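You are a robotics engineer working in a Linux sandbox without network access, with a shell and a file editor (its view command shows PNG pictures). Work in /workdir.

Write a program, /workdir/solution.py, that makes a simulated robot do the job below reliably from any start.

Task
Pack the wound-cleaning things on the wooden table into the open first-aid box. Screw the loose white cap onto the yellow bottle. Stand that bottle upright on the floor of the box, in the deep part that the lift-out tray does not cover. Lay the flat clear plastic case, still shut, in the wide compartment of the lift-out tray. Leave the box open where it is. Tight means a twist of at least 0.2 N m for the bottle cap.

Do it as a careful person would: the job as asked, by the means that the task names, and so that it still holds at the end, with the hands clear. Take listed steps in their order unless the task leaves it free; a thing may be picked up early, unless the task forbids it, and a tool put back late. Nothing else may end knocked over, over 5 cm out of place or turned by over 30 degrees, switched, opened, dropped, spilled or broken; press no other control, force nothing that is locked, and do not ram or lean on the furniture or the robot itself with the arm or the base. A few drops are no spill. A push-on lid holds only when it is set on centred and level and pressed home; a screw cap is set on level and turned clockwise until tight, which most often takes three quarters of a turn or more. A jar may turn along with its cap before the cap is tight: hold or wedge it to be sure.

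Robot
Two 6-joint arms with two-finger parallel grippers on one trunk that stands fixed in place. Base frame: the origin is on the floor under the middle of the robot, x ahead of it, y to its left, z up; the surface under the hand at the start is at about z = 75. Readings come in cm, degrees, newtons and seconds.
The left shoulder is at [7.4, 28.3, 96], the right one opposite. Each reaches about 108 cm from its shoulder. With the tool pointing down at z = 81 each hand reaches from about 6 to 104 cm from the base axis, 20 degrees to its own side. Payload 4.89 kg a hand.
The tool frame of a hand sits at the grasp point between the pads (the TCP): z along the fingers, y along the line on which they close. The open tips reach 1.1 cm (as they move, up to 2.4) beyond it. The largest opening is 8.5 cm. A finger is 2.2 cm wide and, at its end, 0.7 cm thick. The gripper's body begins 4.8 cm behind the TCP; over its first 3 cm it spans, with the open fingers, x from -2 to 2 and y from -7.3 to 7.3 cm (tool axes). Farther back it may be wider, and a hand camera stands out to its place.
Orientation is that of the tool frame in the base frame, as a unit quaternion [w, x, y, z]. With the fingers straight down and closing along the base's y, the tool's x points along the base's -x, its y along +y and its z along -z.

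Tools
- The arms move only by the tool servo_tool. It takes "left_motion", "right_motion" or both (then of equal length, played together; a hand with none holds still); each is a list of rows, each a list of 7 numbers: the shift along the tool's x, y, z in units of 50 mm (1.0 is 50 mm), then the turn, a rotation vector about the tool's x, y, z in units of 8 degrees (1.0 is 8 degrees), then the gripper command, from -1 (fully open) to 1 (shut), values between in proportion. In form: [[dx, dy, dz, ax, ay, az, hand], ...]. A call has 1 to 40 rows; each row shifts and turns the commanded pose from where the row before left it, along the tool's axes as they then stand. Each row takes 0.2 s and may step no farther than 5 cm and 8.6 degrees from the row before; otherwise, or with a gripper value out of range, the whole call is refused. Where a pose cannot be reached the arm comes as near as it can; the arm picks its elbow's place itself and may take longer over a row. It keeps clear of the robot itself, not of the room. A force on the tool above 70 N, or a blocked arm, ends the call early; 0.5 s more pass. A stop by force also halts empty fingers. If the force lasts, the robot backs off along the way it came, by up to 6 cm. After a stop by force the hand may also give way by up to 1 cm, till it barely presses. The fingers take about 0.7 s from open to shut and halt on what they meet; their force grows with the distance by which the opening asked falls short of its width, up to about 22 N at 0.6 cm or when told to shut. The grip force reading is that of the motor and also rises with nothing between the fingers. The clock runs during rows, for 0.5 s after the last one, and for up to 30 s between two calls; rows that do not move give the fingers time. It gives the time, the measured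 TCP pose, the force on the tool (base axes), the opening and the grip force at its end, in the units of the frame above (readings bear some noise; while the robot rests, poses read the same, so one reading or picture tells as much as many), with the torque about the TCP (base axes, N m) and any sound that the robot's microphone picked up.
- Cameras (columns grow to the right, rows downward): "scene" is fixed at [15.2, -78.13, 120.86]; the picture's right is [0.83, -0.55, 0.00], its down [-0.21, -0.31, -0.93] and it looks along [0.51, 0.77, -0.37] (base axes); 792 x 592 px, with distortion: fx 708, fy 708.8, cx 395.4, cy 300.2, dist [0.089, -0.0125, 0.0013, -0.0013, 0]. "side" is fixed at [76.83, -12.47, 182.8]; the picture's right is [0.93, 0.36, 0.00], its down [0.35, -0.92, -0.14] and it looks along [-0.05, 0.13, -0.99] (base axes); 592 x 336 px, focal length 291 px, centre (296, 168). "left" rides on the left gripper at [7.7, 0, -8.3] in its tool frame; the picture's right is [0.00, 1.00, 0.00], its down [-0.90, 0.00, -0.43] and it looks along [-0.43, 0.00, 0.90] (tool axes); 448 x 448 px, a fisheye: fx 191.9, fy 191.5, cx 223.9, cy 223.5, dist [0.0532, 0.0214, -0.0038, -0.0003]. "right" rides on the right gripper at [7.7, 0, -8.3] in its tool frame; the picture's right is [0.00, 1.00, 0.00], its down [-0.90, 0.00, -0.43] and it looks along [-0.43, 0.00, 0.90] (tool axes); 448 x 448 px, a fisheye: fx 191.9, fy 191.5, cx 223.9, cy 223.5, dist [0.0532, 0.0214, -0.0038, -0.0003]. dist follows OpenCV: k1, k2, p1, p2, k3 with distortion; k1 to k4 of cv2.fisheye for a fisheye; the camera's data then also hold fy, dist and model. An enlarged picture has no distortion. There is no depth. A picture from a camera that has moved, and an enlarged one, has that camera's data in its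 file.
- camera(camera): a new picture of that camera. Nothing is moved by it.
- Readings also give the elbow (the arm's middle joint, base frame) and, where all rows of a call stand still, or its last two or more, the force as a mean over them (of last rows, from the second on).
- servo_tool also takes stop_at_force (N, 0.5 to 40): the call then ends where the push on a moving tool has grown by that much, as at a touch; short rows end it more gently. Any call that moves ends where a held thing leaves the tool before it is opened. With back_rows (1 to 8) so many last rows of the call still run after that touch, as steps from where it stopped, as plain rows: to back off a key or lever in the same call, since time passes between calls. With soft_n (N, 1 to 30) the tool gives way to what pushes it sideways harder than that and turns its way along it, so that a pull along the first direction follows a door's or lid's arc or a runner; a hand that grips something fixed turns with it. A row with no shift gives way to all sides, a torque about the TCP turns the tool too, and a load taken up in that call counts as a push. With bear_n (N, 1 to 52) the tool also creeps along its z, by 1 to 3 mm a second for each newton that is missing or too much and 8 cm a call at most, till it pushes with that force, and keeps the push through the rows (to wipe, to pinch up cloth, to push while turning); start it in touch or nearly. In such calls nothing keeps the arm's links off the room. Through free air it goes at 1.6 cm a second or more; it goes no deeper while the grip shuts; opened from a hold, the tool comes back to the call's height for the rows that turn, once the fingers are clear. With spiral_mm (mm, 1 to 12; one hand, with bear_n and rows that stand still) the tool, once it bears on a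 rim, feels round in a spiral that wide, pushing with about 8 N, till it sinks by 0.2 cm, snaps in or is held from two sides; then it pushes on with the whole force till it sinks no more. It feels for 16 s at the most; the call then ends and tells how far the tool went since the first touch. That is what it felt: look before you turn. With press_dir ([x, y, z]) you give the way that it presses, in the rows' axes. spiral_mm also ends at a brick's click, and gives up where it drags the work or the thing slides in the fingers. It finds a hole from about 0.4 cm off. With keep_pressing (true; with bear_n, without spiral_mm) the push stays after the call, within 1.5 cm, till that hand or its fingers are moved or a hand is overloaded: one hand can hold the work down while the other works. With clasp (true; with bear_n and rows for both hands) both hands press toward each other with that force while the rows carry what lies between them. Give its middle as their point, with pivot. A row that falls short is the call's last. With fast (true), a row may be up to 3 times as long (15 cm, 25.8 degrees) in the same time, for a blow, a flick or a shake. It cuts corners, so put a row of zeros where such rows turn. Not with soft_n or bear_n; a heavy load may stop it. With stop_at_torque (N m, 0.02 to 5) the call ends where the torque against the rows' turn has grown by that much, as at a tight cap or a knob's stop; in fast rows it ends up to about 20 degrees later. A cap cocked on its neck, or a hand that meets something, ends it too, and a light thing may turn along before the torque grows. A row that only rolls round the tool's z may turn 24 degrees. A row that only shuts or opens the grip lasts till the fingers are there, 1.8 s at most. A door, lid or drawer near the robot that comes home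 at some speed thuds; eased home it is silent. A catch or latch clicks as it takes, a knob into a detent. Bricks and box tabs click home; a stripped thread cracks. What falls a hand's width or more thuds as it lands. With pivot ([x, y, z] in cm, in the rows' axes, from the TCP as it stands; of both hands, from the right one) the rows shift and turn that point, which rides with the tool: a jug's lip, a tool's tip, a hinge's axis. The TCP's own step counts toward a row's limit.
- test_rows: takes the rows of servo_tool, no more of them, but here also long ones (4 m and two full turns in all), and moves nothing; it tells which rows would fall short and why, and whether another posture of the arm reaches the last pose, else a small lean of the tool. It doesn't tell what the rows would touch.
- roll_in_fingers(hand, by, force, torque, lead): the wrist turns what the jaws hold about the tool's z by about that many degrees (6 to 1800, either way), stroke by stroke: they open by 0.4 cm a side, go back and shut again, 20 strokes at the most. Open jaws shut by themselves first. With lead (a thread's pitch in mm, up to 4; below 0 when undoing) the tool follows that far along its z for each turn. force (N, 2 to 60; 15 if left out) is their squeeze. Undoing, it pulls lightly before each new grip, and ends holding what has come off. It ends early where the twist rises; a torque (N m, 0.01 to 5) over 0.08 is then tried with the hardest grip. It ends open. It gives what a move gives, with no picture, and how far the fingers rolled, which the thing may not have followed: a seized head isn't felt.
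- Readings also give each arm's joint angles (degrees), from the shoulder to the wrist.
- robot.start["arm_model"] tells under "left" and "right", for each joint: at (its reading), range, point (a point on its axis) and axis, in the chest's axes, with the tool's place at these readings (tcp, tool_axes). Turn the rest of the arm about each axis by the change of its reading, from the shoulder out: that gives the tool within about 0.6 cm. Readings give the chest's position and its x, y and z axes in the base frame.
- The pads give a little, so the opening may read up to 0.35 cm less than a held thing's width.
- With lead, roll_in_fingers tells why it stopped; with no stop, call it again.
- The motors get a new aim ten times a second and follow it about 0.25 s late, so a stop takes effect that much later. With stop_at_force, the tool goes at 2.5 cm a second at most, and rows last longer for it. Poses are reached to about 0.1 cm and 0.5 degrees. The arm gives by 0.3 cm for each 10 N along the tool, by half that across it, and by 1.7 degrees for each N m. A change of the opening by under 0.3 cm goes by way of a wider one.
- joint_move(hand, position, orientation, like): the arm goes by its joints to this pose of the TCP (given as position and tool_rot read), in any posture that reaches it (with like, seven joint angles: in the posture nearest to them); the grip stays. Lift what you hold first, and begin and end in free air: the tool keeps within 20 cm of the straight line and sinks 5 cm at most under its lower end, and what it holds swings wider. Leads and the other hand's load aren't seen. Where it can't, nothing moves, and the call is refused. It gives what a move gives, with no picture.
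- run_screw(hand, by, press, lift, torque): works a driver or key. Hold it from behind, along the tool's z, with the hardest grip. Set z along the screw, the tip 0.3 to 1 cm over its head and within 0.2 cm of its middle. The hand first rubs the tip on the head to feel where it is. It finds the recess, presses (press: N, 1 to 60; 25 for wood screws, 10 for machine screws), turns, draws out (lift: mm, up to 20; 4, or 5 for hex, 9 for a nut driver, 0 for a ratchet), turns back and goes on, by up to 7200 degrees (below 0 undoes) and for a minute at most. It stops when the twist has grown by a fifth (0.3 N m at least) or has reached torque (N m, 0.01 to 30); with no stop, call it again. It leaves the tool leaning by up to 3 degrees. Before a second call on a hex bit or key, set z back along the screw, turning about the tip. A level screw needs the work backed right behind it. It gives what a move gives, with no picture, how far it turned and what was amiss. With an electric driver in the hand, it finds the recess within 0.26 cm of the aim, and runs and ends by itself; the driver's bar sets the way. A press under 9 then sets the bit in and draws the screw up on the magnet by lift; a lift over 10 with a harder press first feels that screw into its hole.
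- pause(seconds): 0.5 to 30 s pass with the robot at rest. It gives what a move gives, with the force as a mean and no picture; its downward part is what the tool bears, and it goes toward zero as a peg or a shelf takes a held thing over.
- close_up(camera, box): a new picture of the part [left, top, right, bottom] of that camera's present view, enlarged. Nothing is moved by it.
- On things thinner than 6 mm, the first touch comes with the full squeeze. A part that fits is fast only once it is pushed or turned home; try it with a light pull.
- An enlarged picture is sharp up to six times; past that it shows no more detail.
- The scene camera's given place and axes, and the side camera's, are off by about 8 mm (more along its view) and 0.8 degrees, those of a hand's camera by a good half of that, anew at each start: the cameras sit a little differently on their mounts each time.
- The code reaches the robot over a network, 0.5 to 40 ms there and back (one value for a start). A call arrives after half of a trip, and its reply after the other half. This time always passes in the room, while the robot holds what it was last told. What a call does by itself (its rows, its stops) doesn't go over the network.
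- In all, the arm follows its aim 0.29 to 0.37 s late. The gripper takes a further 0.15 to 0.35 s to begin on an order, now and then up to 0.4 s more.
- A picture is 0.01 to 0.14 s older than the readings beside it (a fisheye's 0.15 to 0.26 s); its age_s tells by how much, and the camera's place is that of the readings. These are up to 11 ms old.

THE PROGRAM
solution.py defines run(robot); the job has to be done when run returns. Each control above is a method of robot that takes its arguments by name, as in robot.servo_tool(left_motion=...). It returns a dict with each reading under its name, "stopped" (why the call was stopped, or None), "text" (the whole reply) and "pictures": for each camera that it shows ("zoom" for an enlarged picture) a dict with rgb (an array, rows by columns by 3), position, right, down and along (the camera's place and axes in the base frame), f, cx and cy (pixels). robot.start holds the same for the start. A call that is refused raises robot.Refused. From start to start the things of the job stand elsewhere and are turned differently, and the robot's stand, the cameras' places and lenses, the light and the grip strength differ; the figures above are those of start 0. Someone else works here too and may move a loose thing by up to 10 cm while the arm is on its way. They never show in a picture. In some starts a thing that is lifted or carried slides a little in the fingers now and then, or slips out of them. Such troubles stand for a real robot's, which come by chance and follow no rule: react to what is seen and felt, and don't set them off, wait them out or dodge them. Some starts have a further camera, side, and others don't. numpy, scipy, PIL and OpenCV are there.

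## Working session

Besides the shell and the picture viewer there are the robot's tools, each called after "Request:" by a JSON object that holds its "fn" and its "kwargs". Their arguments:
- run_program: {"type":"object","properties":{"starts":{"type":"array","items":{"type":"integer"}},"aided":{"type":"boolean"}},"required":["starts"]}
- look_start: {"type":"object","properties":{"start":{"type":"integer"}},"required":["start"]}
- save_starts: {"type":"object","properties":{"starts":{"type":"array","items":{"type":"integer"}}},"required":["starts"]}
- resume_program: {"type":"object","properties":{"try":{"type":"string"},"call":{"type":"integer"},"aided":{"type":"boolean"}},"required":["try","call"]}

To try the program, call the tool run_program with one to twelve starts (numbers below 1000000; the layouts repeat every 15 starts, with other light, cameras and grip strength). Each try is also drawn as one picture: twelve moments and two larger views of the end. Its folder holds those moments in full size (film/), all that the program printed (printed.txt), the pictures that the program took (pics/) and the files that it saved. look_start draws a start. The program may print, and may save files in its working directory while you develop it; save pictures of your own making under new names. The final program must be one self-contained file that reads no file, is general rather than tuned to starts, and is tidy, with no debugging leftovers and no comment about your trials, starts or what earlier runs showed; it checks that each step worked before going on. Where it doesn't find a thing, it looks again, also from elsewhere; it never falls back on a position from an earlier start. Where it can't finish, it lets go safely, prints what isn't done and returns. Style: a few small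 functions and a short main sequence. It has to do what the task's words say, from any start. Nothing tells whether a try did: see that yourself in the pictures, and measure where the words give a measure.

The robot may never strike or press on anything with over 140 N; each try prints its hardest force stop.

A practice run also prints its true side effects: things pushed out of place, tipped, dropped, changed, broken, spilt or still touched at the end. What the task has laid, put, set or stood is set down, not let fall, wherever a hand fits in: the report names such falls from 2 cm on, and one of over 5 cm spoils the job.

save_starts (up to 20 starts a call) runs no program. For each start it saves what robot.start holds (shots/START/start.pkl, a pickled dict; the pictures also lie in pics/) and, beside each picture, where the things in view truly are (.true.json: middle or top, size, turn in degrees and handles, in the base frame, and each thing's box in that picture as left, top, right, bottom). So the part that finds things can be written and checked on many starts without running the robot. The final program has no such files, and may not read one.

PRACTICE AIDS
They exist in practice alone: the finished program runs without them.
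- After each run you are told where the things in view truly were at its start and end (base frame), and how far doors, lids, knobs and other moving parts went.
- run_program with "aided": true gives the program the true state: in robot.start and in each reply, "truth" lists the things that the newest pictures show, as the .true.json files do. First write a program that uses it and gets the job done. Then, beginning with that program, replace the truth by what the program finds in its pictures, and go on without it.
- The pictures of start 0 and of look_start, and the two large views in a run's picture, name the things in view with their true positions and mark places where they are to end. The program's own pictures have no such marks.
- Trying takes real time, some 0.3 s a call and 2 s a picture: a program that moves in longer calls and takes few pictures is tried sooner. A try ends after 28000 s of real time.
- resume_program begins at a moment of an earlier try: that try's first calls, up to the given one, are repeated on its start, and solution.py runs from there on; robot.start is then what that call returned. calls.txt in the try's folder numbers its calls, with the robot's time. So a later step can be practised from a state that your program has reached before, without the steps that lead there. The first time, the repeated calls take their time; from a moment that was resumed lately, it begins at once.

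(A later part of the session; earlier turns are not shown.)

```bash
cd /workdir && wc -l src/*.py && ls runs | tail -20 && cat src/d_job.py
```

```text
   52 src/a_head.py
  279 src/b_sight.py
  141 src/c_move.py
  310 src/d_job.py
  782 total
027_start100006
027_start123456
027_start2317
027_start31415
027_start40513
027_start5009
027_start600011
027_start777
027_start8888
027_start9123
028_start100006
029_start100006
030_start65
030_start68
030_start74
030_start76
031_start65
031_start67
031_start75
031_start89
# ---------------------------------------------------------------- taking and carrying

@dataclass(frozen=True)
class Grip:
    height: float     # of the spot aimed at, over the thing's foot
    depth: float      # how far beyond the TCP that spot lies
    lean: float
    opening: float
    width: float
    clear: float      # how far back along the tool the fingers are clear of the thing

    def aim(self, pose, yaw, back=0):
        axes = pointing(yaw, self.lean)
        return pose[:3] + self.height * UP - (self.depth + back) * axes[:, 2], axes


BODY_GRIP = Grip(5.6, 0, 0, OPEN, 4.2, 5.7)
SIDE_GRIP = Grip(WAIST, 0.8, -77, OPEN, 4.2, 4.5)
FALLEN_GRIP = Grip(2.9, 0, 0, 6.5, 4.2, 3.8)
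TILTING_GRIP = Grip(RADIUS, 0.8, 13, OPEN, 4.2, 3.8)    # a quarter turn short of the side grip
CAP_GRIP = Grip(2.9, 0, 0, 5.5, 2.9, 2)
TOP_GRIP = Grip(8.75, 1.6, 22, 5.5, 2.9, 2.6)
CASE_GRIP = Grip(2.5, 0, 0, OPEN, 6.55, 2.5)
LID_GRIP = Grip(1.75, 1.74, 12, OPEN, 6.55, 2)    # shallow: the fingers don't fit in the tray
LID_TOUCH = Grip(3.1, TIPS, 12, 0, 0, 0)


def take(hand, thing, pose, grip, yaw=0):
    """Come up to a thing in stages, looking at each, and grip it; gives its pose."""
    def aim(back):
        return grip.aim(pose, yaw if thing.round else pose[3] - half_turns, back)

    half_turns = 180 * round((pose[3] - yaw) / 180)    # a long thing is gripped either way round
    hand.grip(grip.opening)
    hand.travel(*aim(grip.clear + 6))
    for back in (grip.clear, 0):
        pose = confirm(hand.look(), thing, pose)
        check(not hand.feel(*aim(back)), f"something is in the way to the {thing.name}")
    pose = confirm(hand.look(), thing, pose, within=0.75)
    check(apart(hand.position, aim(0)[0]) < 0.8, f"the {thing.name} is out of reach")
    hand.grip(0)
    check(abs(hand.gap - grip.width) < 0.45, f"the {thing.name} is not gripped")
    return pose


def find(views, thing):
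    pose = locate(views, thing)
    check(pose is not None, f"the {thing.name} is not found")
    return pose


def crowding(views, thing, pose):
    """A cost for each cell of the map that grows near the table's edge and near other things."""
    bulk = placed(1.2 * np.vstack([points for points, _ in thing.parts]), pose)
    for view in views:
        for image in view.images.values():
            image[filled(view.project(bulk)[:, ::-1], image.shape)] *= 0
    taken = np.fmax(top_view(views, "pale", 1), top_view(views, "yellow", 1)) > 0.65
    room = ndimage.distance_transform_edt(table_top(views) & ~taken) * CELL
    return 1 + 3 * np.maximum(8 - room, 0) ** 2


def route(cost, start, goal):
    """The cheapest way over the map."""
    spots, width = MAP.reshape(-1, 3), MAP.shape[1]
    inner = np.arange(cost.size).reshape(cost.shape)[1:-1, 1:-1].ravel()
    here = np.tile(inner, 4)
    there = here + np.repeat([1, width - 1, width, width + 1], len(inner))
    lengths = np.linalg.norm(spots[here] - spots[there], axis=1)
    graph = sparse.csr_matrix((lengths * (cost.flat[here] + cost.flat[there]), (here, there)),
                              shape=(cost.size, cost.size))
    first, last = [np.argmin(np.linalg.norm(spots - end[:3], axis=1)) for end in (start, goal)]
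    onward, way = dijkstra(graph, False, last, True)[1], [first]
    while way[-1] != last:
        way.append(onward[way[-1]])
        check(way[-1] >= 0, "there is no way over the table")
    return np.vstack([ndimage.gaussian_filter1d(spots[way], 3, axis=0, mode="nearest")[4:-4], goal])


def bring(hand, views, thing, grip, wanted, lift):
    """Carry a thing low over the table, round the clutter, to a roomy spot near the wanted pose."""
    pose = find(views, thing)
    cost = crowding(views, thing, pose)
    goal = MAP.reshape(-1, 3)[np.argmin(cost + np.linalg.norm(MAP - wanted[:3], axis=-1))]
    askew = 0 if thing.round else (wanted[3] - pose[3] + thing.yaws) % (2 * thing.yaws) - thing.yaws
    if apart(pose, goal) < 2 and abs(askew) < 15:
        return pose
    way = route(cost, take(hand, thing, pose, grip, -askew / 2), goal)
    hand.lift(lift)
    limits = {"stop_at_force": 3} if thing.round else {}    # a bottle that drags would tip
    hand.follow(way + (grip.height + lift) * UP, turn("Z", askew) @ hand.axes, **limits)
    check(hand.lower(TABLE + grip.height), f"the {thing.name} does not come to rest on the table")
    hand.let_go()
    check(apart(hand.position, goal) < 1.5, f"the {thing.name} was set down on the way")
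    return np.r_[goal, wanted[3:]]


# ---------------------------------------------------------------- the job

WORK_SPOT = np.array([42, 2, TABLE, 0, 0, 0])    # both hands reach it, the right one from the side
SIDE_YAW = -68
CAP_YAWS = (60, 120, 10)                         # from these the wrist can roll half a turn
TIGHT = 0.25                                     # N m
BEFORE_BOX = np.array([-21, -1, 0])              # this and the two places are in the box's axes
BOTTLE_PLACE = np.array([-1.15, -5.7, 0.3])
CASE_PLACE = np.array([0.1, 7.32, 6.75])
LAST_BIT = 1.75                                  # of the case's way, where the fingers can't follow


def stand_up_if_fallen(left, right, views, upright):
    """Bring a bottle that lies on the table to the work spot, and tilt it onto its foot there."""
    thing = fallen(upright)
    if locate(views, replace(upright, doubt=0.5)) is not None or locate(views, thing) is None:
        return
    bottle = bring(left, views, thing, FALLEN_GRIP, WORK_SPOT + (0, 0, 0, -90, 0, 0), 3.2)
    left.withdraw()
    position, axes = SIDE_GRIP.aim(take(right, thing, bottle, TILTING_GRIP, SIDE_YAW), SIDE_YAW)
    right.lift(3.5)
    right.move(position + 1.5 * UP, axes)
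    check(right.lower(position[2]), "the bottle does not come to rest on its foot")
    right.let_go()
    raise Trouble("the bottle had to be stood up")


def take_cap(left, cap):
    """Grip the cap by its round sides, clear of its tab; gives the yaw of that grip."""
    for yaw in CAP_YAWS:
        cap = take(left, CAP, cap, CAP_GRIP, yaw)
        if left.gap < CAP_GRIP.width:
            return yaw
        left.let_go()
    raise Trouble("the cap is not gripped by its round sides")


def set_cap_on(left, seat, yaw):
    """Carry the cap to the bottle and set it level on the neck, feeling for the fit if need be."""
    position, axes = CAP_GRIP.aim(seat, yaw, 0.3)
    left.lift(3.3)
    share = min(10 / apart(left.position, position), 1)
    left.move(left.position + (1 - share) * (position - left.position) * (1, 1, 0))
    left.travel(position + 2.2 * UP, axes, position[2] + 2.8)
    left.feel(position - 1.2 * UP, step=0.2)
    if left.position[2] > position[2] + 0.4:
        left.servo([STILL, STILL], bear_n=8, spiral_mm=4)
    check(-0.5 < left.position[2] - position[2] < 0.9, "the cap does not go onto the neck")
    left.source = None
    left.grip(4.5)


def twist(left):
    """The torque that the cap bears when it is turned on by a few degrees at a time."""
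    for _ in range(4):
        left.servo([(0, 0, 0, 0, 0, 2)] * 2 + [STILL] * 4)
        if left.reading("torque")[2] > TIGHT + 0.07:
            break
    return left.reading("torque")[2]


def tighten(left, seat, yaw):
    """Turn the cap clockwise, half a turn at a time, until it is tight."""
    for _ in range(6):
        left.move(*CAP_GRIP.aim(seat, yaw))
        left.grip(0)
        check(abs(left.gap - CAP_GRIP.width) < 0.45, "the cap is not gripped")
        resists = left.servo([(0, 0, 0, 0, 0, 6)] * 30, bear_n=5, stop_at_torque=TIGHT)
        if resists and (torque := twist(left)) > TIGHT:
            print(f"The cap is tight at {torque:.2f} N m.")
            return left.let_go()
        left.grip(4.5)
        left.move(left.position, pointing(yaw - 90))
    raise Trouble("the cap does not get tight")


def cap_bottle(left, right, views):
    """The right hand holds the bottle on the table while the left one screws the cap on."""
    cap = locate(views, CAP)
    thing = CAPPED if cap is None else BOTTLE
    stand_up_if_fallen(left, right, views, thing)
    bottle = bring(left, views, thing, BODY_GRIP, WORK_SPOT, 1)
    left.withdraw()
    take(right, thing, bottle, SIDE_GRIP, SIDE_YAW)
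    seat = pose_at(SCREWED_HOME * UP, confirm(right.look(fingers_hide=False), thing, bottle))
    if thing is CAPPED:
        yaw = CAP_YAWS[0]
        left.grip(4.5)
        left.travel(*CAP_GRIP.aim(seat, yaw))
    else:
        yaw = take_cap(left, cap)
        set_cap_on(left, seat, yaw)
    tighten(left, seat, yaw)
    view = right.look(fingers_hide=False)
    seat = pose_at(SCREWED_HOME * UP, confirm(view, CAPPED, bottle))
    cap, support = fit([view], CAP, seat, free=[2], within=0.6)
    check(support > 0.35 and cap[2] < seat[2] + 0.15, "the cap is not screwed home")


def look_into(left, box):
    axes = pointing(0, 30)
    left.travel(placed(np.array([-10.7, 2.4, 27]), box) - axes @ CAMERA, axes)
    return confirm(left.look(), BOX, box)


def pack_bottle(left, right, views):
    box = find(views, BOX)
    stand_up_if_fallen(left, right, views, CAPPED)
    bottle = locate(views, CAPPED)
    on_table = bottle is not None and apart(bottle, placed(BOTTLE_PLACE, box)) > 7
    if on_table:
        bottle = bring(left, views, CAPPED, BODY_GRIP, pose_at(BEFORE_BOX, box), 1)
    goal = pose_at(BOTTLE_PLACE, look_into(left, box))
    if on_table:
        take(left, CAPPED, bottle, TOP_GRIP, -10)
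        left.lift(12)
    else:    # it may have slipped into the box
        take(left, replace(PACKED_BOTTLE, doubt=0.17), goal, TOP_GRIP, -10)
        left.lift(1.5)
    position, axes = TOP_GRIP.aim(goal, -10)
    left.move(np.r_[position[:2], left.position[2]], axes)
    check(left.lower(position[2]), "the bottle does not come to rest on the floor of the box")
    left.let_go()
    confirm(left.look(), PACKED_BOTTLE, goal)


def lay_flat_if_on_edge(left, views, box):
    """Tip over, lid up, a case that has fallen onto its long edge in front of the box."""
    case = locate(views, CASE_ON_EDGE) if locate(views, CASE) is None else None
    if case is None or apart(case, placed(BEFORE_BOX, box)) > 20:
        return
    left.travel(case[:3] + 14 * UP, pointing(0))
    case = confirm(left.look(), CASE_ON_EDGE, case)
    left.grip(0)
    for spot in ((0, -4.5, 11), (0, -4.5, 4.5), (0, 1.5, 4.5)):
        check(not left.feel(placed(spot + TIPS * UP, case)), "the case cannot be tipped over")
    raise Trouble("the case had to be laid flat")


def lower_into_tray(left, goal):
    """Lower the case into its compartment until the fingertips touch the tray."""
    for aside in (0, -0.25, 0.25):
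        inside = pose_at(np.array([0, aside, LAST_BIT]), goal)
        position, axes = LID_GRIP.aim(inside, goal[3])
        left.travel(position + 3.3 * UP, axes, position[2] + 3.3)
        if not left.feel(position, axes, step=0.3):
            case, support = fit([left.look()], HELD_CASE, inside, free=[0, 1, 2, 4], within=1.2)
            check(support > HELD_CASE.doubt and abs(case[4]) < 8, "the case is not held level")
            left.feel(position - 0.6 * UP, step=0.2)
            return
    raise Trouble("the case does not go into the tray")


def bed_down(left, case, goal):
    """Feel that the case lies flat; if it has caught on a wall, draw it towards the middle."""
    flat, axes = LID_TOUCH.aim(case, goal[3])
    left.grip(0)
    left.move(flat + 2 * UP, axes)
    left.feel(flat - 0.6 * UP, step=0.15)
    if left.position[2] > flat[2] + 0.2:
        inwards = np.sign((goal - case)[:3] @ axes[:, 1])
        left.servo([(0, 0.15 * inwards, 0, 0, 0, 0)] * 4 + [STILL] * 4, bear_n=4)
    raised = left.position[2] - flat[2]
    left.follow([flat + 4 * UP])
    check(raised < 0.3, "the case does not lie flat")


def pack_case(left, right, views):
    box = find(views, BOX)
    lay_flat_if_on_edge(left, views, box)
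    case = bring(right, views, CASE, CASE_GRIP, pose_at(BEFORE_BOX, box), 3.2)
    right.withdraw()
    goal = pose_at(CASE_PLACE, look_into(left, box))
    take(left, CASE, case, LID_GRIP)
    left.lift(11.8)
    lower_into_tray(left, goal)
    left.let_go()
    bed_down(left, confirm(left.look(), PACKED_CASE, goal, 1.2, free=[0, 1]), goal)


STEPS = (("screwing the cap onto the bottle", cap_bottle),
         ("standing the bottle in the box", pack_bottle),
         ("laying the case in the tray", pack_case))
LOOKOUT_SHIFTS = ((0, 0, 0), (-6, 6, 0), (4, -8, 2), (-8, -4, 4), (0, 10, 4))


def attempt(step, left, right):
    """Do a step, each time from new views of the table, and leave the hands clear."""
    for shift in 3 * LOOKOUT_SHIFTS:
        try:
            step(left, right, left.look_around(shift) + right.look_around(shift))
            return
        except Trouble as trouble:
            print(f"Beginning the step again: {trouble}.")
        finally:
            left.withdraw()
            right.withdraw()
    raise Trouble("too many tries")


def run(robot):
    readings = dict(robot.start)
    left = Hand(robot, "left", readings, home=(52, 42, 104), lookout=(62, 10, 104))
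    right = Hand(robot, "right", readings, home=(55, -40, 104), lookout=(63, -22, 104))
    undone = [name for name, _ in STEPS]
    try:
        right.withdraw()
        for name, step in STEPS:
            attempt(step, left, right)
            undone.remove(name)
        print("The job is done.")
    except Trouble as trouble:
        print(f"Stopped ({trouble}). Not done: {'; '.join(undone)}.")
```

```bash
cd /workdir && cat src/a_head.py src/c_move.py
```

```text
"""Cap the yellow bottle, stand it in the first-aid box and lay the clear case in the tray.

Things are found by fitting their outlines to the pictures of the two hand cameras. A step that
goes wrong is begun again from a fresh look at the table.
Lengths are in cm and angles in degrees, in the base frame unless said otherwise.
"""
import itertools
from contextlib import suppress
from dataclasses import dataclass, replace

import cv2
import numpy as np
from scipy import ndimage, sparse
from scipy.optimize import least_squares
from scipy.sparse.csgraph import dijkstra
from scipy.spatial import ConvexHull
from scipy.spatial.transform import Rotation

TABLE = 75.0
UP = np.array([0.0, 0.0, 1.0])
CELL = 0.5
MAP = np.stack(np.meshgrid(np.arange(20, 112, CELL), np.arange(-70, 65, CELL), [TABLE],
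                           indexing="ij"), -1)[:, :, 0]


class Trouble(Exception):
    """The step in hand has gone wrong."""


def check(condition, otherwise):
    if not condition:
        raise Trouble(otherwise)


def turn(axes, angles):
    return Rotation.from_euler(axes, angles, degrees=True).as_matrix()


def placed(points, pose):
    """Points of a thing whose pose is (x, y, z of its foot, yaw, pitch, roll)."""
    return points @ turn("ZYX", pose[3:]).T + pose[:3]


def pose_at(offset, pose):
    """The pose of something that is set square to a thing, at an offset in the thing's axes."""
    return np.r_[placed(offset, pose), pose[3:]]


def apart(first, second):
    return np.linalg.norm(first[:2] - second[:2])


# ---------------------------------------------------------------- moving

OPEN = 8.5
TIPS = 2.4                             # how far the shut fingers reach beyond the TCP
CAMERA = np.array([7.7, 0.0, -8.3])    # in the tool's axes
ABOVE_ALL = TABLE + 16                 # a height at which the tool clears all that stands there
STILL = np.zeros(6)


def pointing(yaw, lean=0):
    """Tool axes: fingers down, leaning away from the camera, turned about the vertical."""
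    return turn("ZY", [yaw, 180 - lean])


class Hand:
    def __init__(self, robot, side, readings, home, lookout):
        self.robot, self.side, self.readings = robot, side, readings
        self.home, self.lookout = np.array(home), np.array(lookout)
        self.opening = OPEN
        self.source = None         # the pose in which the hand picked up what it carries
        self.calibration = None

    def reading(self, name):
        return np.array(self.readings[f"{self.side}_{name}"])

    @property
    def position(self):
        return self.reading("position")

    @property
    def axes(self):
        return Rotation.from_quat(np.roll(self.reading("tool_rot"), -1)).as_matrix()

    @property
    def gap(self):
        return self.reading("finger_gap")

    def call(self, control, **arguments):
        try:
            self.readings.update(getattr(self.robot, control)(**arguments))
        except self.robot.Refused as refusal:
            raise Trouble(f"refused: {refusal}") from refusal

    def servo(self, steps, **limits):
        """Run steps of shift and turn along the tool's axes; tells if a limit ended them."""
        rows = [[*np.divide(step, (5, 5, 5, 8, 8, 8)).tolist(), 1 - 2 * float(self.opening) / OPEN]
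                for step in steps]
        for first in range(0, len(rows), 40):
            self.call("servo_tool", **{f"{self.side}_motion": rows[first:first + 40]}, **limits)
            stop = self.readings["stopped"]
            if stop and "left the tool" in stop:
                self.source = None
                raise Trouble("the thing has slipped from the fingers")
            if stop:
                check(limits, stop)
                return True
        return False

    def follow(self, points, axes=None, step=3.0, **limits):
        """Lead the tool through the points while it turns evenly to the axes."""
        line = np.array([self.position, *points])
        along = np.r_[0, np.linalg.norm(np.diff(line, axis=0), axis=1).cumsum()]
        spin = np.zeros(3)
        if axes is not None:
            spin = Rotation.from_matrix(self.axes.T @ axes).as_rotvec(degrees=True)
        count = int(max(along[-1] / step, np.linalg.norm(spin) / 7)) + 1
        shares = np.linspace(0, 1, count + 1)
        shifts = np.diff([np.interp(shares * along[-1], along, values) for values in line.T]).T
        frames = self.axes @ Rotation.from_rotvec(np.outer(shares, spin), degrees=True).as_matrix()
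        steps = [np.r_[shift @ frame, spin / count] for shift, frame in zip(shifts, frames)]
        return self.servo([*steps, STILL, STILL], **limits)

    def move(self, position, axes=None):
        self.follow([position], axes)
        check(np.linalg.norm(self.position - position) < 1.5, "a pose is out of reach")

    def feel(self, position, axes=None, step=0.5):
        """Move slowly, and tell whether the hand touched something on the way."""
        return self.follow([position], axes, step, stop_at_force=3)

    def travel(self, position, axes, height=ABOVE_ALL):
        """Go up, across and down to a pose."""
        if self.position[2] < height - 0.5:
            self.follow([np.r_[self.position[:2], height]])
            check(self.position[2] > height - 4, "the hand cannot rise")
        self.follow([np.r_[position[:2], max(position[2], height)]], axes)
        self.move(position, axes)

    def grip(self, opening):
        self.opening = min(opening, OPEN)
        self.servo([STILL])

    def lift(self, height):
        self.source = self.position, self.axes
        self.move(self.position + height * UP)

    def lower(self, z):
        """Lower the held thing till it rests; tells if that is near z, or higher by a slide."""
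        for height, step in ((z + 1.5, 0.5), (z - 1.2, 0.25)):
            if height < self.position[2] and self.feel((*self.position[:2], height), step=step):
                return -1 < self.position[2] - z < 1.7
        return False

    def let_go(self):
        self.source = None
        self.grip(self.gap + 1.5)
        self.follow([self.position + 8 * UP])

    def withdraw(self):
        """Put back what the hand carries, let go, and leave the table."""
        if self.source:
            position, axes = self.source
            with suppress(Trouble):
                self.travel(position + 4 * UP, axes, position[2] + 12)
                self.lower(position[2])
        if self.opening == 0:
            self.let_go()
        if np.linalg.norm(self.position - self.home) > 1:
            self.travel(self.home, pointing(0))
            self.grip(OPEN)

    def picture(self):
        self.call("pause", seconds=0.7)
        self.call("camera", camera=self.side)
        return self.readings["pictures"][self.side]

    def look(self, fingers_hide=True):
        return View(self.picture(), self.gap if fingers_hide else OPEN, *self.calibration)

    def look_around(self, shift):
        """Views of this hand's half of the table; the first ones also calibrate its camera."""
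        pictures = []
        for yaw, lean in ((-70, -10), (0, -10), (70, -10), (0, -35), (0, 20)):
            axes = pointing(yaw, lean)
            self.move(self.lookout + shift - axes @ CAMERA, axes)
            pictures.append(self.picture())
        self.move(self.home, pointing(0))
        self.calibration = self.calibration or (mount_error(pictures), wood_hues(pictures))
        return [View(picture, OPEN, *self.calibration) for picture in pictures]
```

```bash
cd /workdir && cat src/b_sight.py
```

```text
# ---------------------------------------------------------------- shapes of the things

@dataclass(frozen=True)
class Thing:
    name: str
    parts: tuple      # convex parts, the largest first: (points, the image that shows them)
    doubt: float      # a fit counts if more than this share of the outline is borne out
    yaws: int = 0     # how far it may be turned either way; 0 for a round thing

    @property
    def round(self):
        return self.yaws == 0


def lathed(*profile):
    """Points on rings given as (radius, z)."""
    angles = np.radians(np.arange(5, 360, 10))
    return np.array([(r * np.cos(a), r * np.sin(a), z) for r, z in profile for a in angles])


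def oblong(*profile):
    """Points on rounded rectangles given as (length, width, corner radius, z)."""
    return np.array([point + np.sign(point) * (length / 2 - r, width / 2 - r, 0)
                     for length, width, r, z in profile for point in lathed((r, z))])


RADIUS, WAIST = 2.15, 4.4    # of the bottle, and the height at which it is gripped from the side
BODY = lathed((1.95, 0), (RADIUS, 0.5), (RADIUS, 6), (1.9, 6.8), (1.5, 7.4), (1, 7.9))
NECK = lathed((0.97, 7.8), (0.97, 9.4))
SCREWED_HOME = 8.0           # height of the cap's lower edge on the bottle
TOP = lathed((1.43, SCREWED_HOME), (1.43, 9.7))
SHELL = oblong((11.95, 5.95, 0.8, 0), (12.25, 6.3, 1, 2.3), (12.25, 6.3, 1, 2.65))
LID = oblong((12, 6.1, 1, 2), (12, 6.1, 1, 2.4))
TUB = oblong((14, 21.5, 3, 0), (17.6, 25.5, 4.6, 9.5), (17.6, 25.5, 4.6, 10.05))

BOTTLE = Thing("bottle", ((BODY, "yellow"), (NECK, "yellow")), 0.33)
CAPPED = Thing("capped bottle", ((BODY, "yellow"), (TOP, "pale")), 0.33)
CAP = Thing("cap", ((lathed((1.44, 0), (1.44, 1.7)), "pale"),), 0.75)
CASE = Thing("case", ((SHELL, "grey"),), 0.55, yaws=90)
BOX = Thing("box", ((TUB, "pale"),), 0.15, yaws=40)
PACKED_BOTTLE = Thing("bottle in the box", ((BODY, "warmer"), (TOP, "pale")), 0.27)
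CASE_ON_EDGE = Thing("case on its edge",    # its lid faces -y
                     (((SHELL - 1.3 * UP) @ turn("X", -78) + 3.2 * UP, "grey"),), 0.62, yaws=180)
HELD_CASE = Thing("case in the hand", ((SHELL, "bluer"),), 0.4, yaws=90)
PACKED_CASE = Thing("case in the tray", ((LID, "bluer"),), 0.45, yaws=90)


def fallen(bottle):
    """The bottle as it lies on the table with its top towards -x."""
    parts = tuple(((points - WAIST * UP) @ turn("Y", 90) + RADIUS * UP, colour)
                  for points, colour in bottle.parts)
    return Thing(f"fallen {bottle.name}", parts, 0.4, yaws=180)


# ---------------------------------------------------------------- seeing

class Lens:
    """A hand camera where a picture was taken; fix is its mount's shift and turn."""

    def __init__(self, picture, fix):
        axes = np.array([picture["right"], picture["down"], picture["along"]])
        self.position = np.array(picture["position"]) + fix[:3] @ axes
        self.axes = Rotation.from_rotvec(fix[3:], degrees=True).as_matrix() @ axes
        self.focal = np.array([picture["f"], picture["fy"]])
        self.centre = np.array([picture["cx"], picture["cy"]])
        self.dist = np.array(picture["dist"])

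    def project(self, points):
        local = (points - self.position) @ self.axes.T
        off = np.linalg.norm(local[..., :2], axis=-1, keepdims=True) + 1e-9
        angle = np.arctan2(off, local[..., 2:])
        bent = angle * np.polyval([*self.dist[::-1], 1], angle ** 2)
        return local[..., :2] / off * bent * self.focal + self.centre

    def on_plane(self, pixels, z):
        flat = cv2.fisheye.undistortPoints(((pixels - self.centre) / self.focal)[None],
                                           np.eye(3), self.dist)[0]
        rays = np.c_[flat, np.ones(len(flat))] @ self.axes
        return self.position + rays * (z - self.position[2]) / rays[:, 2:]


def sample(image, pixels):
    return cv2.remap(image, pixels.astype(np.float32), None, cv2.INTER_LINEAR,
                     borderValue=np.nan)


def unhidden(picture, gap):
    """The pixels that lie inside the image circle and clear of the gripper."""
    v, u = np.indices(picture["rgb"].shape[:2]) - np.c_[[picture["cy"], picture["cx"]]][..., None]
    fingers = (v > 13) & (abs(u) > 9 * gap - 10)
    return ~fingers & (v < 100) & (np.hypot(u, v) < 214)


def hues(picture):
    """Blue against red and green, and red against green."""
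    red, green, blue = np.moveaxis(picture["rgb"].astype(np.float32) + 3, -1, 0)
    return np.stack([2 * blue / (red + green), red / green], -1)


def wood_hues(pictures):
    middle = np.concatenate([hues(p)[60:230, 110:340].reshape(-1, 2) for p in pictures])
    warm = middle[middle[:, 0] < 1.2 * np.percentile(middle[:, 0], 30)]
    return np.median(warm, 0)


class View(Lens):
    """A picture as images that are about 1 on a thing and 0 on what lies behind it.

    "pale", "grey" (pale but not green) and "yellow" show things on the wood; "bluer" and "warmer"
    show things in the white box.
    """

    def __init__(self, picture, gap, fix, wood):
        super().__init__(picture, fix)
        pale, red = np.moveaxis(hues(picture) / wood - 1, -1, 0)
        red = cv2.GaussianBlur(red, (0, 0), 1.2)
        label = np.clip(pale, 0, 0.6) * np.clip((red + 0.06) / 0.05, 0, 1)
        yellow = np.maximum(np.clip(-pale, 0, 0.6) * (red > -0.2), label)
        hidden = np.where(unhidden(picture, gap), 0, np.nan)
        tint = pale - np.median(np.append(pale[pale + hidden > 0.8], 1))
        bluer = ndimage.grey_closing(cv2.GaussianBlur(tint, (0, 0), 1), 7)
        images = {"pale": pale, "grey": pale * np.clip((red + 0.3) / 0.08, 0, 1),
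                  "yellow": ndimage.grey_closing(yellow, 5) / 0.6,
                  "bluer": np.clip(6 * bluer, 0, 1), "warmer": np.clip(-2 * tint, 0, 1)}
        self.images = {name: np.float32(image + hidden) for name, image in images.items()}


def table_matches(first, second):
    """Pixels at which two pictures show the same spots of the table."""
    step = 0.15
    x, y = first["position"][:2]
    grid = np.stack(np.meshgrid(np.arange(x - 35, x + 35, step), np.arange(y - 40, y + 40, step),
                                [TABLE + 0.3], indexing="ij"), -1)[:, :, 0]
    lenses, grains, mask = [Lens(p, np.zeros(6)) for p in (first, second)], [], True
    for picture, lens in zip((first, second), lenses):
        pixels = lens.project(grid)
        grey = np.log(np.nan_to_num(sample(picture["rgb"].mean(-1), pixels)) + 8)
        grain = cv2.GaussianBlur(grey, (0, 0), 0.8) - cv2.GaussianBlur(grey, (0, 0), 5)
        grains.append(np.clip(128 + 300 * grain, 0, 255).astype(np.uint8))
        mask = mask & (sample(np.float32(unhidden(picture, 0)), pixels) == 1)
    mask = cv2.erode(mask.astype(np.uint8), np.ones((21, 21)))
    here = cv2.goodFeaturesToTrack(grains[0], 300, 0.002, 5, mask=mask, blockSize=7)
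    if here is None:
        return [], []
    there = cv2.calcOpticalFlowPyrLK(*grains, here, None, winSize=(15, 15), maxLevel=2)[0]
    patches = [[cv2.getRectSubPix(grain, (15, 15), spot[0].tolist()) for spot in spots]
               for grain, spots in zip(grains, (here, there))]
    alike = [cv2.matchTemplate(a, b, cv2.TM_CCOEFF_NORMED)[0, 0] > 0.8 for a, b in zip(*patches)]
    return [lens.project(grid[0, 0] + np.pad(spots[alike, 0, ::-1] * step, ((0, 0), (0, 1))))
            for lens, spots in zip(lenses, (here, there))]


def mount_error(pictures):
    """The camera's shift and turn on its mount that make the pictures agree on the table."""
    pairs = [(a, b, *table_matches(a, b)) for a, b in itertools.combinations(pictures, 2)]

    def misses(fix):
        return np.concatenate([Lens(b, fix).project(Lens(a, fix).on_plane(p, TABLE + 0.3)) - q
                               for a, b, p, q in pairs if len(p)]).ravel()

    fix = least_squares(misses, np.zeros(6), loss="soft_l1", f_scale=0.3).x
    return least_squares(misses, fix, loss="cauchy", f_scale=0.2).x


def outline(view, thing, pose):
    """For each part: its colour, spots on the thing's outline, and the outline's normals there."""
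    pixels = [view.project(placed(points, pose)) for points, _ in thing.parts]
    hulls = [ConvexHull(p) for p in pixels]
    spacing = sum(hull.area for hull in hulls) / 100
    for (points, colour), hull in zip(thing.parts, hulls):
        corners = np.r_[hull.vertices, hull.vertices[0]]
        sides = np.diff(hull.points[corners], axis=0)
        lengths = np.linalg.norm(sides, axis=1, keepdims=True)
        along = np.interp(np.arange(spacing / 2, hull.area, spacing),
                          np.r_[0, lengths.cumsum()], range(len(corners)))
        side, share = along.astype(int), along[:, None] % 1
        spots = points[corners[side]] * (1 - share) + points[corners[side + 1]] * share
        normals = (sides / lengths)[side, ::-1] * (1, -1)
        at = np.c_[view.project(placed(spots, pose)), np.ones(len(spots))]
        free = np.all([(at @ h.equations.T).max(1) > (-9 if h is hull else 1) for h in hulls], 0)
        if free.any():
            yield colour, spots[free], normals[free]


def edges(view, colour, spots, normals, pose, reach):
    """The picture's edges within reach of these spots; which spots show, and which lie on one."""
    pixels = view.project(placed(spots, pose))
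    scale = view.focal[0] / np.linalg.norm(placed(spots, pose) - view.position, axis=1).mean()
    steps = np.arange(-reach * scale - 4, reach * scale + 4, 0.25)
    profiles = sample(view.images[colour], pixels[:, None] + steps[:, None] * normals[:, None])
    slopes = -4 * ndimage.gaussian_filter1d(profiles, 4, axis=1, order=1, truncate=2.5)[:, 10:-10]
    steps = steps[10:-10]
    seen = np.isfinite(slopes[:, len(steps) // 2])
    slopes = np.nan_to_num(slopes) * (1 - 0.4 * (steps / steps[0]) ** 2)
    offsets, found = steps[slopes.argmax(1)], seen & (slopes.max(1) > 0.07)
    targets = pixels + offsets[:, None] * normals
    close = found & (abs(offsets) < 0.5 + 0.08 * scale)
    return (view, spots[found], targets[found], normals[found], scale), seen.sum(), close.sum()


def fit(views, thing, pose, free=None, within=1.5):
    """Fit the thing's outline; gives the pose and the share of the outline that is borne out."""
    pose = np.array(pose, float)
    free = list(free or ((0, 1) if thing.round else (0, 1, 3)))

    def misses(values):
        pose[free] = values
        return np.concatenate([((view.project(placed(spots, pose)) - targets) * normals).sum(1)
                               / scale for view, spots, targets, normals, scale in found])

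    for reach in (*np.geomspace(within, 0.15, 5), None):
        found, seen, close = zip(*[edges(view, *part, pose, reach or 0.3)
                                   for view in views for part in outline(view, thing, pose)])
        if sum(len(f[1]) for f in found) < 20:
            return pose, 0.0
        if reach:
            pose[free] = least_squares(misses, pose[free], loss="cauchy", f_scale=reach / 4,
                                       max_nfev=12).x
    return pose, sum(close) / max(sum(seen), 40)


def top_view(views, colour, z):
    """Mean of an image over the map at a height; NaN where no picture shows it."""
    layers = [sample(view.images[colour], view.project(MAP + z * UP)) for view in views]
    return np.ma.masked_invalid(layers).mean(0).filled(np.nan)


def table_top(views):
    """The cells of the map that lie within the outline of the wood."""
    wooden = ndimage.binary_opening(top_view(views, "pale", 0) < 0.5, iterations=4)
    labels = ndimage.label(wooden)[0]
    return filled(np.argwhere(labels == np.bincount(labels[wooden]).argmax()), MAP.shape[:2])


def filled(cells, shape):
    """An image that is true within the convex hull of some (row, column) points."""
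    hull = cv2.convexHull(np.round(cells[:, ::-1]).astype(np.int32))
    return cv2.fillConvexPoly(np.zeros(shape, np.uint8), hull, 1) > 0


def guesses(views, thing):
    """The poses on the table at which the pictures look most like the thing, and how much."""
    points, colour = thing.parts[0]
    layers = [top_view(views, colour, z) for z in np.linspace(0.2, 0.9, 4) * points[:, 2].max()]
    match = np.float32(np.clip(np.nan_to_num(layers), 0, 1).mean(0) * table_top(views))
    yaws, scores = range(-thing.yaws, thing.yaws + 1, 10), []
    for yaw in yaws:
        inside = filled(placed(points, np.r_[0, 0, 0, yaw, 0, 0])[:, :2] / CELL + 40, (81, 81))
        away = ndimage.distance_transform_edt(~inside) * CELL
        around = (away > 0.4) & (away < 1.6)
        scores.append(cv2.filter2D(match, -1, inside / inside.sum() - around / around.sum()))
    best = np.max(scores, 0)
    least = max(0.55 * best.max(), 0.25)
    peaks = np.argwhere((best == ndimage.maximum_filter(best, 7)) & (best > least))
    peaks = sorted(map(tuple, peaks), key=lambda cell: -best[cell])[:8]
    ends = (0, 180) if thing.yaws == 180 else (0,)
    return [(np.r_[MAP[cell], yaws[np.argmax([s[cell] for s in scores])] + end, 0, 0], best[cell])
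            for cell in peaks for end in ends]


def locate(views, thing):
    """The thing's pose on the table, or None if the pictures don't show it."""
    within = max(1.5, thing.parts[0][0][:, :2].max() / 3)
    best, best_score = None, 0
    for guess, likeness in guesses(views, thing):
        pose, support = fit(views, thing, guess, within=within)
        if support > thing.doubt and support * likeness > best_score:
            best, best_score = pose, support * likeness
    return best


def confirm(view, thing, pose, within=1.5, free=None):
    """The thing's exact pose, which must be near the expected one."""
    seen, support = fit([view], thing, pose, free, within)
    check(support > thing.doubt and apart(seen, pose) < within,
          f"the {thing.name} is not seen where it should be")
    return seen
```

```bash
cd /workdir && ls runs/031_start67; cat runs/031_start67/printed.txt | head; wc -l runs/031_start67/log.txt; cut -c1-230 runs/031_start67/log.txt | tail -32; cat dev/catch.py; cat dev/build.sh
```

```text
001_left.pkl
002_left.pkl
003_left.pkl
004_left.pkl
005_left.pkl
006_right.pkl
007_right.pkl
008_right.pkl
009_right.pkl
010_right.pkl
011_right.pkl
012_right.pkl
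013_right.pkl
calls.txt
film
film.png
log.txt
pics
printed.txt
route013.png
solution.py
Beginning the step again: the case was set down on the way.
Stopped (the hand cannot rise). Not done: laying the case in the tray.
38 runs/031_start67/log.txt
  21.4 l n13 [63.64 10.02 92.88] yaw0 gap8.55 F [-0.9  0.3  0.2] T [-0.05  0.    0.  ] j6 12  
  25.4 l n10 [72.01 10.06 98.72] yaw-0 gap8.55 F [0.1 1.1 0.1] T [ 0.   -0.04  0.  ] j6 16  
  30.3 l n15 [ 52.1   42.01 104.13] yaw-0 gap8.55 F [-0.2 -0.7 -0.5] T [-0.03  0.01  0.01] j6 -17  
  37.5 r n13 [ 64.96 -27.85  94.35] yaw-70 gap8.51 F [ 0.  -0.5 -0.2] T [ 0.04 -0.05  0.01] j6 67  
  42.0 r n13 [ 69.23 -21.99  94.61] yaw-0 gap8.51 F [0.3 0.2 0. ] T [0.   0.01 0.04] j6 6  
  46.5 r n13 [ 65.14 -16.17  94.53] yaw70 gap8.51 F [-0.3 -0.4  0. ] T [0.04 0.   0.01] j6 -55  
  51.1 r n13 [ 64.46 -22.05  92.75] yaw0 gap8.51 F [0.1 0.7 0.3] T [-0.02  0.   -0.02] j6 4  
  55.0 r n10 [ 73.17 -21.96  98.83] yaw-0 gap8.51 F [-0.5  0.   0.9] T [ 0.01  0.01 -0.01] j6 6  
  59.1 r n11 [ 55.02 -40.   104.03] yaw-0 gap8.51 F [ 0.1 -0.1  0.1] T [ 0.   -0.05 -0.01] j6 -13  
   FIT#10 box x10 [85.52 13.67 75.    1.3   0.    0.  ] sup 0.62 d0.17 box[85.7, 13.9] z75.0 y-89 t0
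   FIT#10 box x10 [ 91.29 -42.52  75.   -61.96   0.     0.  ] sup 0.17 d9.54 box[85.7, 13.9] z75.0 y-89 t0
   FIT#10 case x10 [ 57.46 -41.51  75.    57.     0.     0.  ] sup 0.85 d0.49 case[57.6, -41.6] z75.0 y57 t0
   FIT#10 case x10 [ 57.46 -41.51  75.    57.     0.     0.  ] sup 0.85 d0.49 case[57.6, -41.6] z75.0 y57 t0
  70.2 r n1 [ 55.03 -39.99 104.03] yaw-0 gap8.51 F [ 0.5  1.  -0.6] T [-0.01  0.01 -0.02] j6 -13  
  73.1 r n11 [ 57.47 -41.56  90.86] yaw57 gap8.51 F [0.9 0.3 0.2] T [0.   0.01 0.01] j6 -72  
  74.6 r n4 [ 57.49 -41.42  86.1 ] yaw57 gap8.51 F [-0.2 -0.1  0.2] T [ 0.04 -0.01 -0.04] j6 -72  
   FIT#11 case x1 [ 57.48 -41.46  75.    57.42   0.     0.  ] sup 0.83 d0.06 case[57.6, -41.6] z75.0 y57 t0
  79.6 r n15 [ 57.38 -41.49  79.95] yaw57 gap8.51 F [ 0.3 -0.3 -1.5] T [-0.01 -0.01  0.03] j6 -72 {'stop_at_force': 3} 
   FIT#12 case x1 [ 57.48 -41.4   75.    57.36   0.     0.  ] sup 0.85 d0.06 case[57.6, -41.6] z75.0 y57 t0
  83.0 r n7 [ 57.63 -41.37  77.48] yaw57 gap8.51 F [ 0.3 -0.3  1. ] T [ 0.01  0.   -0.01] j6 -72 {'stop_at_force': 3} 
   FIT#13 case x1 [ 57.48 -41.37  75.    57.3    0.     0.  ] sup 0.86 d0.03 case[57.6, -41.6] z75.0 y57 t0
  86.5 r n1 [ 57.64 -41.37  77.51] yaw57 gap6.59 F [ 0.1 -0.4  0. ] T [-0.03  0.04  0.  ] j6 -72   bottle[52.8, 11.5] z75.0 y-113 t0 cap[57.0, 22.9] z75.0 y-90 t0 case[57.4, -41.5] z75.0 y58 t0
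   ROUTE [ 57.48 -41.37] -> [64.5 12. ] wanted [64.5 12. ] least room 5.0
  88.1 r n4 [ 57.64 -41.38  80.77] yaw57 gap6.59 F [-0.9 -0.6  0.1] T [-0.02 -0.04  0.  ] j6 -72   bottle[52.8, 11.5] z75.0 y-113 t0 cap[57.0, 22.9] z75.0 y-90 t0 case[57.4, -41.5] z77.8 y57 t1
  94.6 r n40 [51.14 30.5  80.96] yaw17 gap6.59 F [ 0.5  0.8 -0.5] T [-0.02  0.04  0.  ] j6 32   bottle[52.8, 11.5] z75.0 y-113 t0 cap[57.0, 22.9] z75.0 y-90 t0 case[51.0, 30.6] z77.9 y17 t1
  96.5 r n6 [51.09 30.55 79.  ] yaw17 gap6.59 F [-0.4  0.   0.1] T [ 0.03 -0.03  0.01] j6 32 {'stop_at_force': 3}  bottle[52.8, 11.5] z75.0 y-113 t0 cap[57.0, 22.9] z75.0 y-90 t0 case[50.9, 30.6] z76.0 y17 t1
  98.3 r n13 [51.05 30.56 78.  ] yaw17 gap6.59 F [-0.2  0.2  0.4] T [-0.03  0.02  0.02] j6 32 {'stop_at_force': 3} stopped in row 6 (right hand): the force on the tool changed by as much as  bottle[52.8, 11.5] z75.0 y-113 t0 cap[5
  99.5 r n1 [51.05 30.56 78.01] yaw17 gap8.17 F [-0.1  0.6 -0.6] T [ 0.02 -0.01  0.02] j6 32  
 100.7 r n5 [51.3  30.47 80.94] yaw17 gap8.17 F [ 0.5  1.2 -0.9] T [ 0.01 -0.02  0.01] j6 32  
TROUBLE the case was set down on the way
 101.5 r n6 [51.29 30.46 80.92] yaw17 gap8.17 F [-0.9  0.1  0. ] T [0.02 0.   0.03] j6 32  
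TROUBLE the hand cannot rise

# ======== dev only: release the case hard by the divider
_lit=lower_into_tray
def lower_into_tray(left,goal):
    _lit(left,goal)
    left.move(left.position+0.3*UP); left.feel(left.position+(0,-0.75,0),step=0.15)
_bd=bed_down
def bed_down(left,case,goal):
    log('BED',LID_TOUCH.aim(case,0)[0],_tr('clear plastic case')); 
    try: _bd(left,case,goal)
    finally: left.let_go(); left.picture(); log('BEDDED',_tr('clear plastic case'))
STEPS=STEPS[2:]; LOOKOUT_SHIFTS=LOOKOUT_SHIFTS[:1]
cd /workdir; cat src/a_head.py src/b_sight.py src/c_move.py src/d_job.py > solution.py
[ "$1" = dev ] && cat dev/wrap.py >> solution.py
python3 -c "import ast;ast.parse(open('solution.py').read())"; wc -l solution.py
```

View /workdir/runs/031_start67/route013.png

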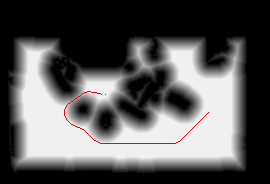

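```bash
cd /workdir && grep -n "n40" runs/031_start67/log.txt | cut -c1-100; tail -8 runs/031_start67/calls.txt | cut -c1-300; cat dev/wrap.py
```

```text
31:  94.6 r n40 [51.14 30.5  80.96] yaw17 gap6.59 F [ 0.5  0.8 -0.5] T [-0.02  0.04  0.  ] j6 32   b
47 86.5 s servo_tool
48 88.1 s servo_tool
49 94.6 s servo_tool
50 96.5 s servo_tool
51 98.3 s servo_tool
52 99.5 s servo_tool
53 100.7 s servo_tool
54 101.5 s servo_tool


# ======== dev logging wrapper
import pickle, time as _time
np.set_printoptions(precision=2,suppress=True,linewidth=200)
LOG=open('log.txt','w'); TR={}; CNT=[0]
def log(*a): print(*a,file=LOG,flush=True)
NM={'case on its edge':'clear plastic case','fallen bottle':'antiseptic bottle','fallen capped bottle':'antiseptic bottle','bottle':'antiseptic bottle','capped bottle':'antiseptic bottle','bottle in the box':'antiseptic bottle','cap':'bottle cap','case':'clear plastic case','case in the hand':'clear plastic case','case in the tray':'clear plastic case','box':'first-aid box'}
def _tr(n):
    t=TR.get(n); return '' if not t else f"{n.split()[-1]}{t['centre'][:2]} z{t['foot_top_z'][0]} y{t['yaw']:.0f} t{t['tilt']}"
def _upd(rep):
    for t in rep.get('truth',[]):
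        if t['name']=='bottle cap' and 'centre' in t and t['centre'][2]>84.5 and t['centre'][1]<-5 and t['centre'][0]>80: continue
        TR[t['name']]=t
_call=Hand.call
def call(self,control,**a):
    _call(self,control,**a); r=self.readings; _upd(r)
    if control=='servo_tool':
        R=self.axes; lim={k:v for k,v in a.items() if 'motion' not in k}
        log(f"{r['time']:6.1f} {self.side[0]} n{len(a[self.side+'_motion'])}",self.position,f"yaw{np.degrees(np.arctan2(-R[0,1],R[1,1])):.0f} gap{self.gap}",'F',self.reading('wrist_force'),'T',self.reading('torque'),f"j6 {self.reading('joint angles')[6]:.0f}",lim or '',(r['stopped'] or '')[:75],*( [_tr(n) for n in ('antiseptic bottle','bottle cap','clear plastic case')] if self.opening==0 and TR else []))
        extra=[l[:200] for l in r['text'].split('\n') if l.strip() and not l.startswith(('left','right','chest','time','stopped'))]
        if extra: log('       TEXT',extra)
    if control=='camera':
        CNT[0]+=1; pickle.dump(dict(r['pictures'][self.side],T=dict(TR),tcp=(self.position,self.axes),hand=self.side,gap=float(self.gap),cal=self.calibration),open(f'{CNT[0]:03d}_{self.side}.pkl','wb'))
Hand.call=call
_fit=fit
def fit(views,thing,pose,free=None,within=1.5):
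    p,s=_fit(views,thing,pose,free,within)
    if len(views)==1 or s>thing.doubt: log(f'   FIT#{CNT[0]} {thing.name} x{len(views)}',p,f'sup {s:.2f} d{apart(p,pose):.2f}',_tr(NM[thing.name]))
    return p,s
_route=route
def route(cost,start,wanted):
    w=_route(cost,start,wanted); c=[cost[int(round((p[0]-MAP[0,0,0])/CELL)),int(round((p[1]-MAP[0,0,1])/CELL))] for p in w]
    log('   ROUTE',start[:2],'->',w[-1,:2],'wanted',wanted[:2],'least room %.1f'%(8-np.sqrt((max(c)-1)/3)))
    im=cv2.cvtColor(np.uint8((8-np.sqrt((cost-1)/3))*30),cv2.COLOR_GRAY2BGR)
    for p in w: im[int(round((p[0]-MAP[0,0,0])/CELL)),int(round((p[1]-MAP[0,0,1])/CELL))]=(0,0,255)
    cv2.imwrite(f'route{CNT[0]:03d}.png',im[::-1,::-1]); return w
route=route
_init=Trouble.__init__
def _ti(self,*a): log('TROUBLE',*a); _init(self,*a)
Trouble.__init__=_ti
```

```bash
cd /workdir && cat runs/027_start600011/printed.txt | cut -c1-200 | head -30; wc -l runs/027_start600011/calls.txt; sed -n '300,345p' runs/027_start600011/calls.txt | tr '\n' ';'; ls dev
```

```text
The cap is tight at 0.35 N m.
Beginning the step again: the capped bottle was set down on the way.
Beginning the step again: the thing has slipped from the fingers.
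Beginning the step again: the case is not found.
Beginning the step again: the case is not found.
Beginning the step again: the case is not found.
Beginning the step again: the case is not found.
Beginning the step again: the case is not found.
Beginning the step again: the case is not found.
Beginning the step again: the case is not found.
Beginning the step again: the case is not found.
Beginning the step again: the case is not found.
Beginning the step again: the case is not found.
Beginning the step again: the case is not found.
Beginning the step again: the case is not found.
Beginning the step again: the case is not found.
Beginning the step again: the case is not found.
Stopped (too many tries). Not done: laying the case in the tray.
767 runs/027_start600011/calls.txt
300 564.7 s camera;301 565.8 s servo_tool;302 568.7 s servo_tool;303 570.2 s servo_tool;304 571.4 s pause;305 571.5 s camera;306 575.2 s servo_tool;307 576.5 s pause;308 576.5 s camera;309 578.7 s servo_tool;310 579.9 s pause;311 580.0 s camera;312 582.0 s servo_tool;313 584.0 s servo_tool;314 586.1 s servo_tool;315 587.4 s servo_tool;316 589.1 s servo_tool;317 593.0 s servo_tool;318 594.3 s servo_tool;319 596.2 s servo_tool;320 599.8 s servo_tool;321 601.0 s pause;322 601.0 s camera;323 604.1 s servo_tool;324 605.4 s pause;325 605.4 s camera;326 608.7 s servo_tool;327 609.9 s pause;328 610.0 s camera;329 613.3 s servo_tool;330 614.5 s pause;331 614.5 s camera;332 617.2 s servo_tool;333 618.5 s pause;334 618.5 s camera;335 621.6 s servo_tool;336 625.1 s servo_tool;337 626.4 s pause;338 626.4 s camera;339 629.7 s servo_tool;340 630.9 s pause;341 631.0 s camera;342 634.1 s servo_tool;343 635.3 s pause;344 635.3 s camera;345 638.7 s servo_tool;base.py
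bed.sh
build.sh
cal.py
cal2.py
cal3.py
catch.py
drop.py
drop2.py
e5.py
events.py
fit.py
fix003.pkl
fix004.pkl
fix005.pkl
held.py
kin.py
ld.py
mont.py
o.png
pm.py
rep.py
solution_v020.py
solution_v025.py
solution_v026.py
src_v020
src_v025
src_v026
sub.py
surv.py
t1.py
t10.py
t11.py
t12.py
t2.py
t3.py
t4.py
t5.py
t51.py
t6.py
t63.py
t64.py
t65.py
t66.py
t67.py
t68.py
t69.py
t7.py
t70.py
t71.py
t72.py
t73.py
t8.py
t9.py
us.py
v.py
wrap.py
```

```bash
cd /workdir && sh dev/build.sh dev && printf '\nSTEPS=STEPS[2:]; LOOKOUT_SHIFTS=LOOKOUT_SHIFTS[:1]\n' >> solution.py && tail -3 solution.py
```

```text
823 solution.py
Trouble.__init__=_ti

STEPS=STEPS[2:]; LOOKOUT_SHIFTS=LOOKOUT_SHIFTS[:1]
```

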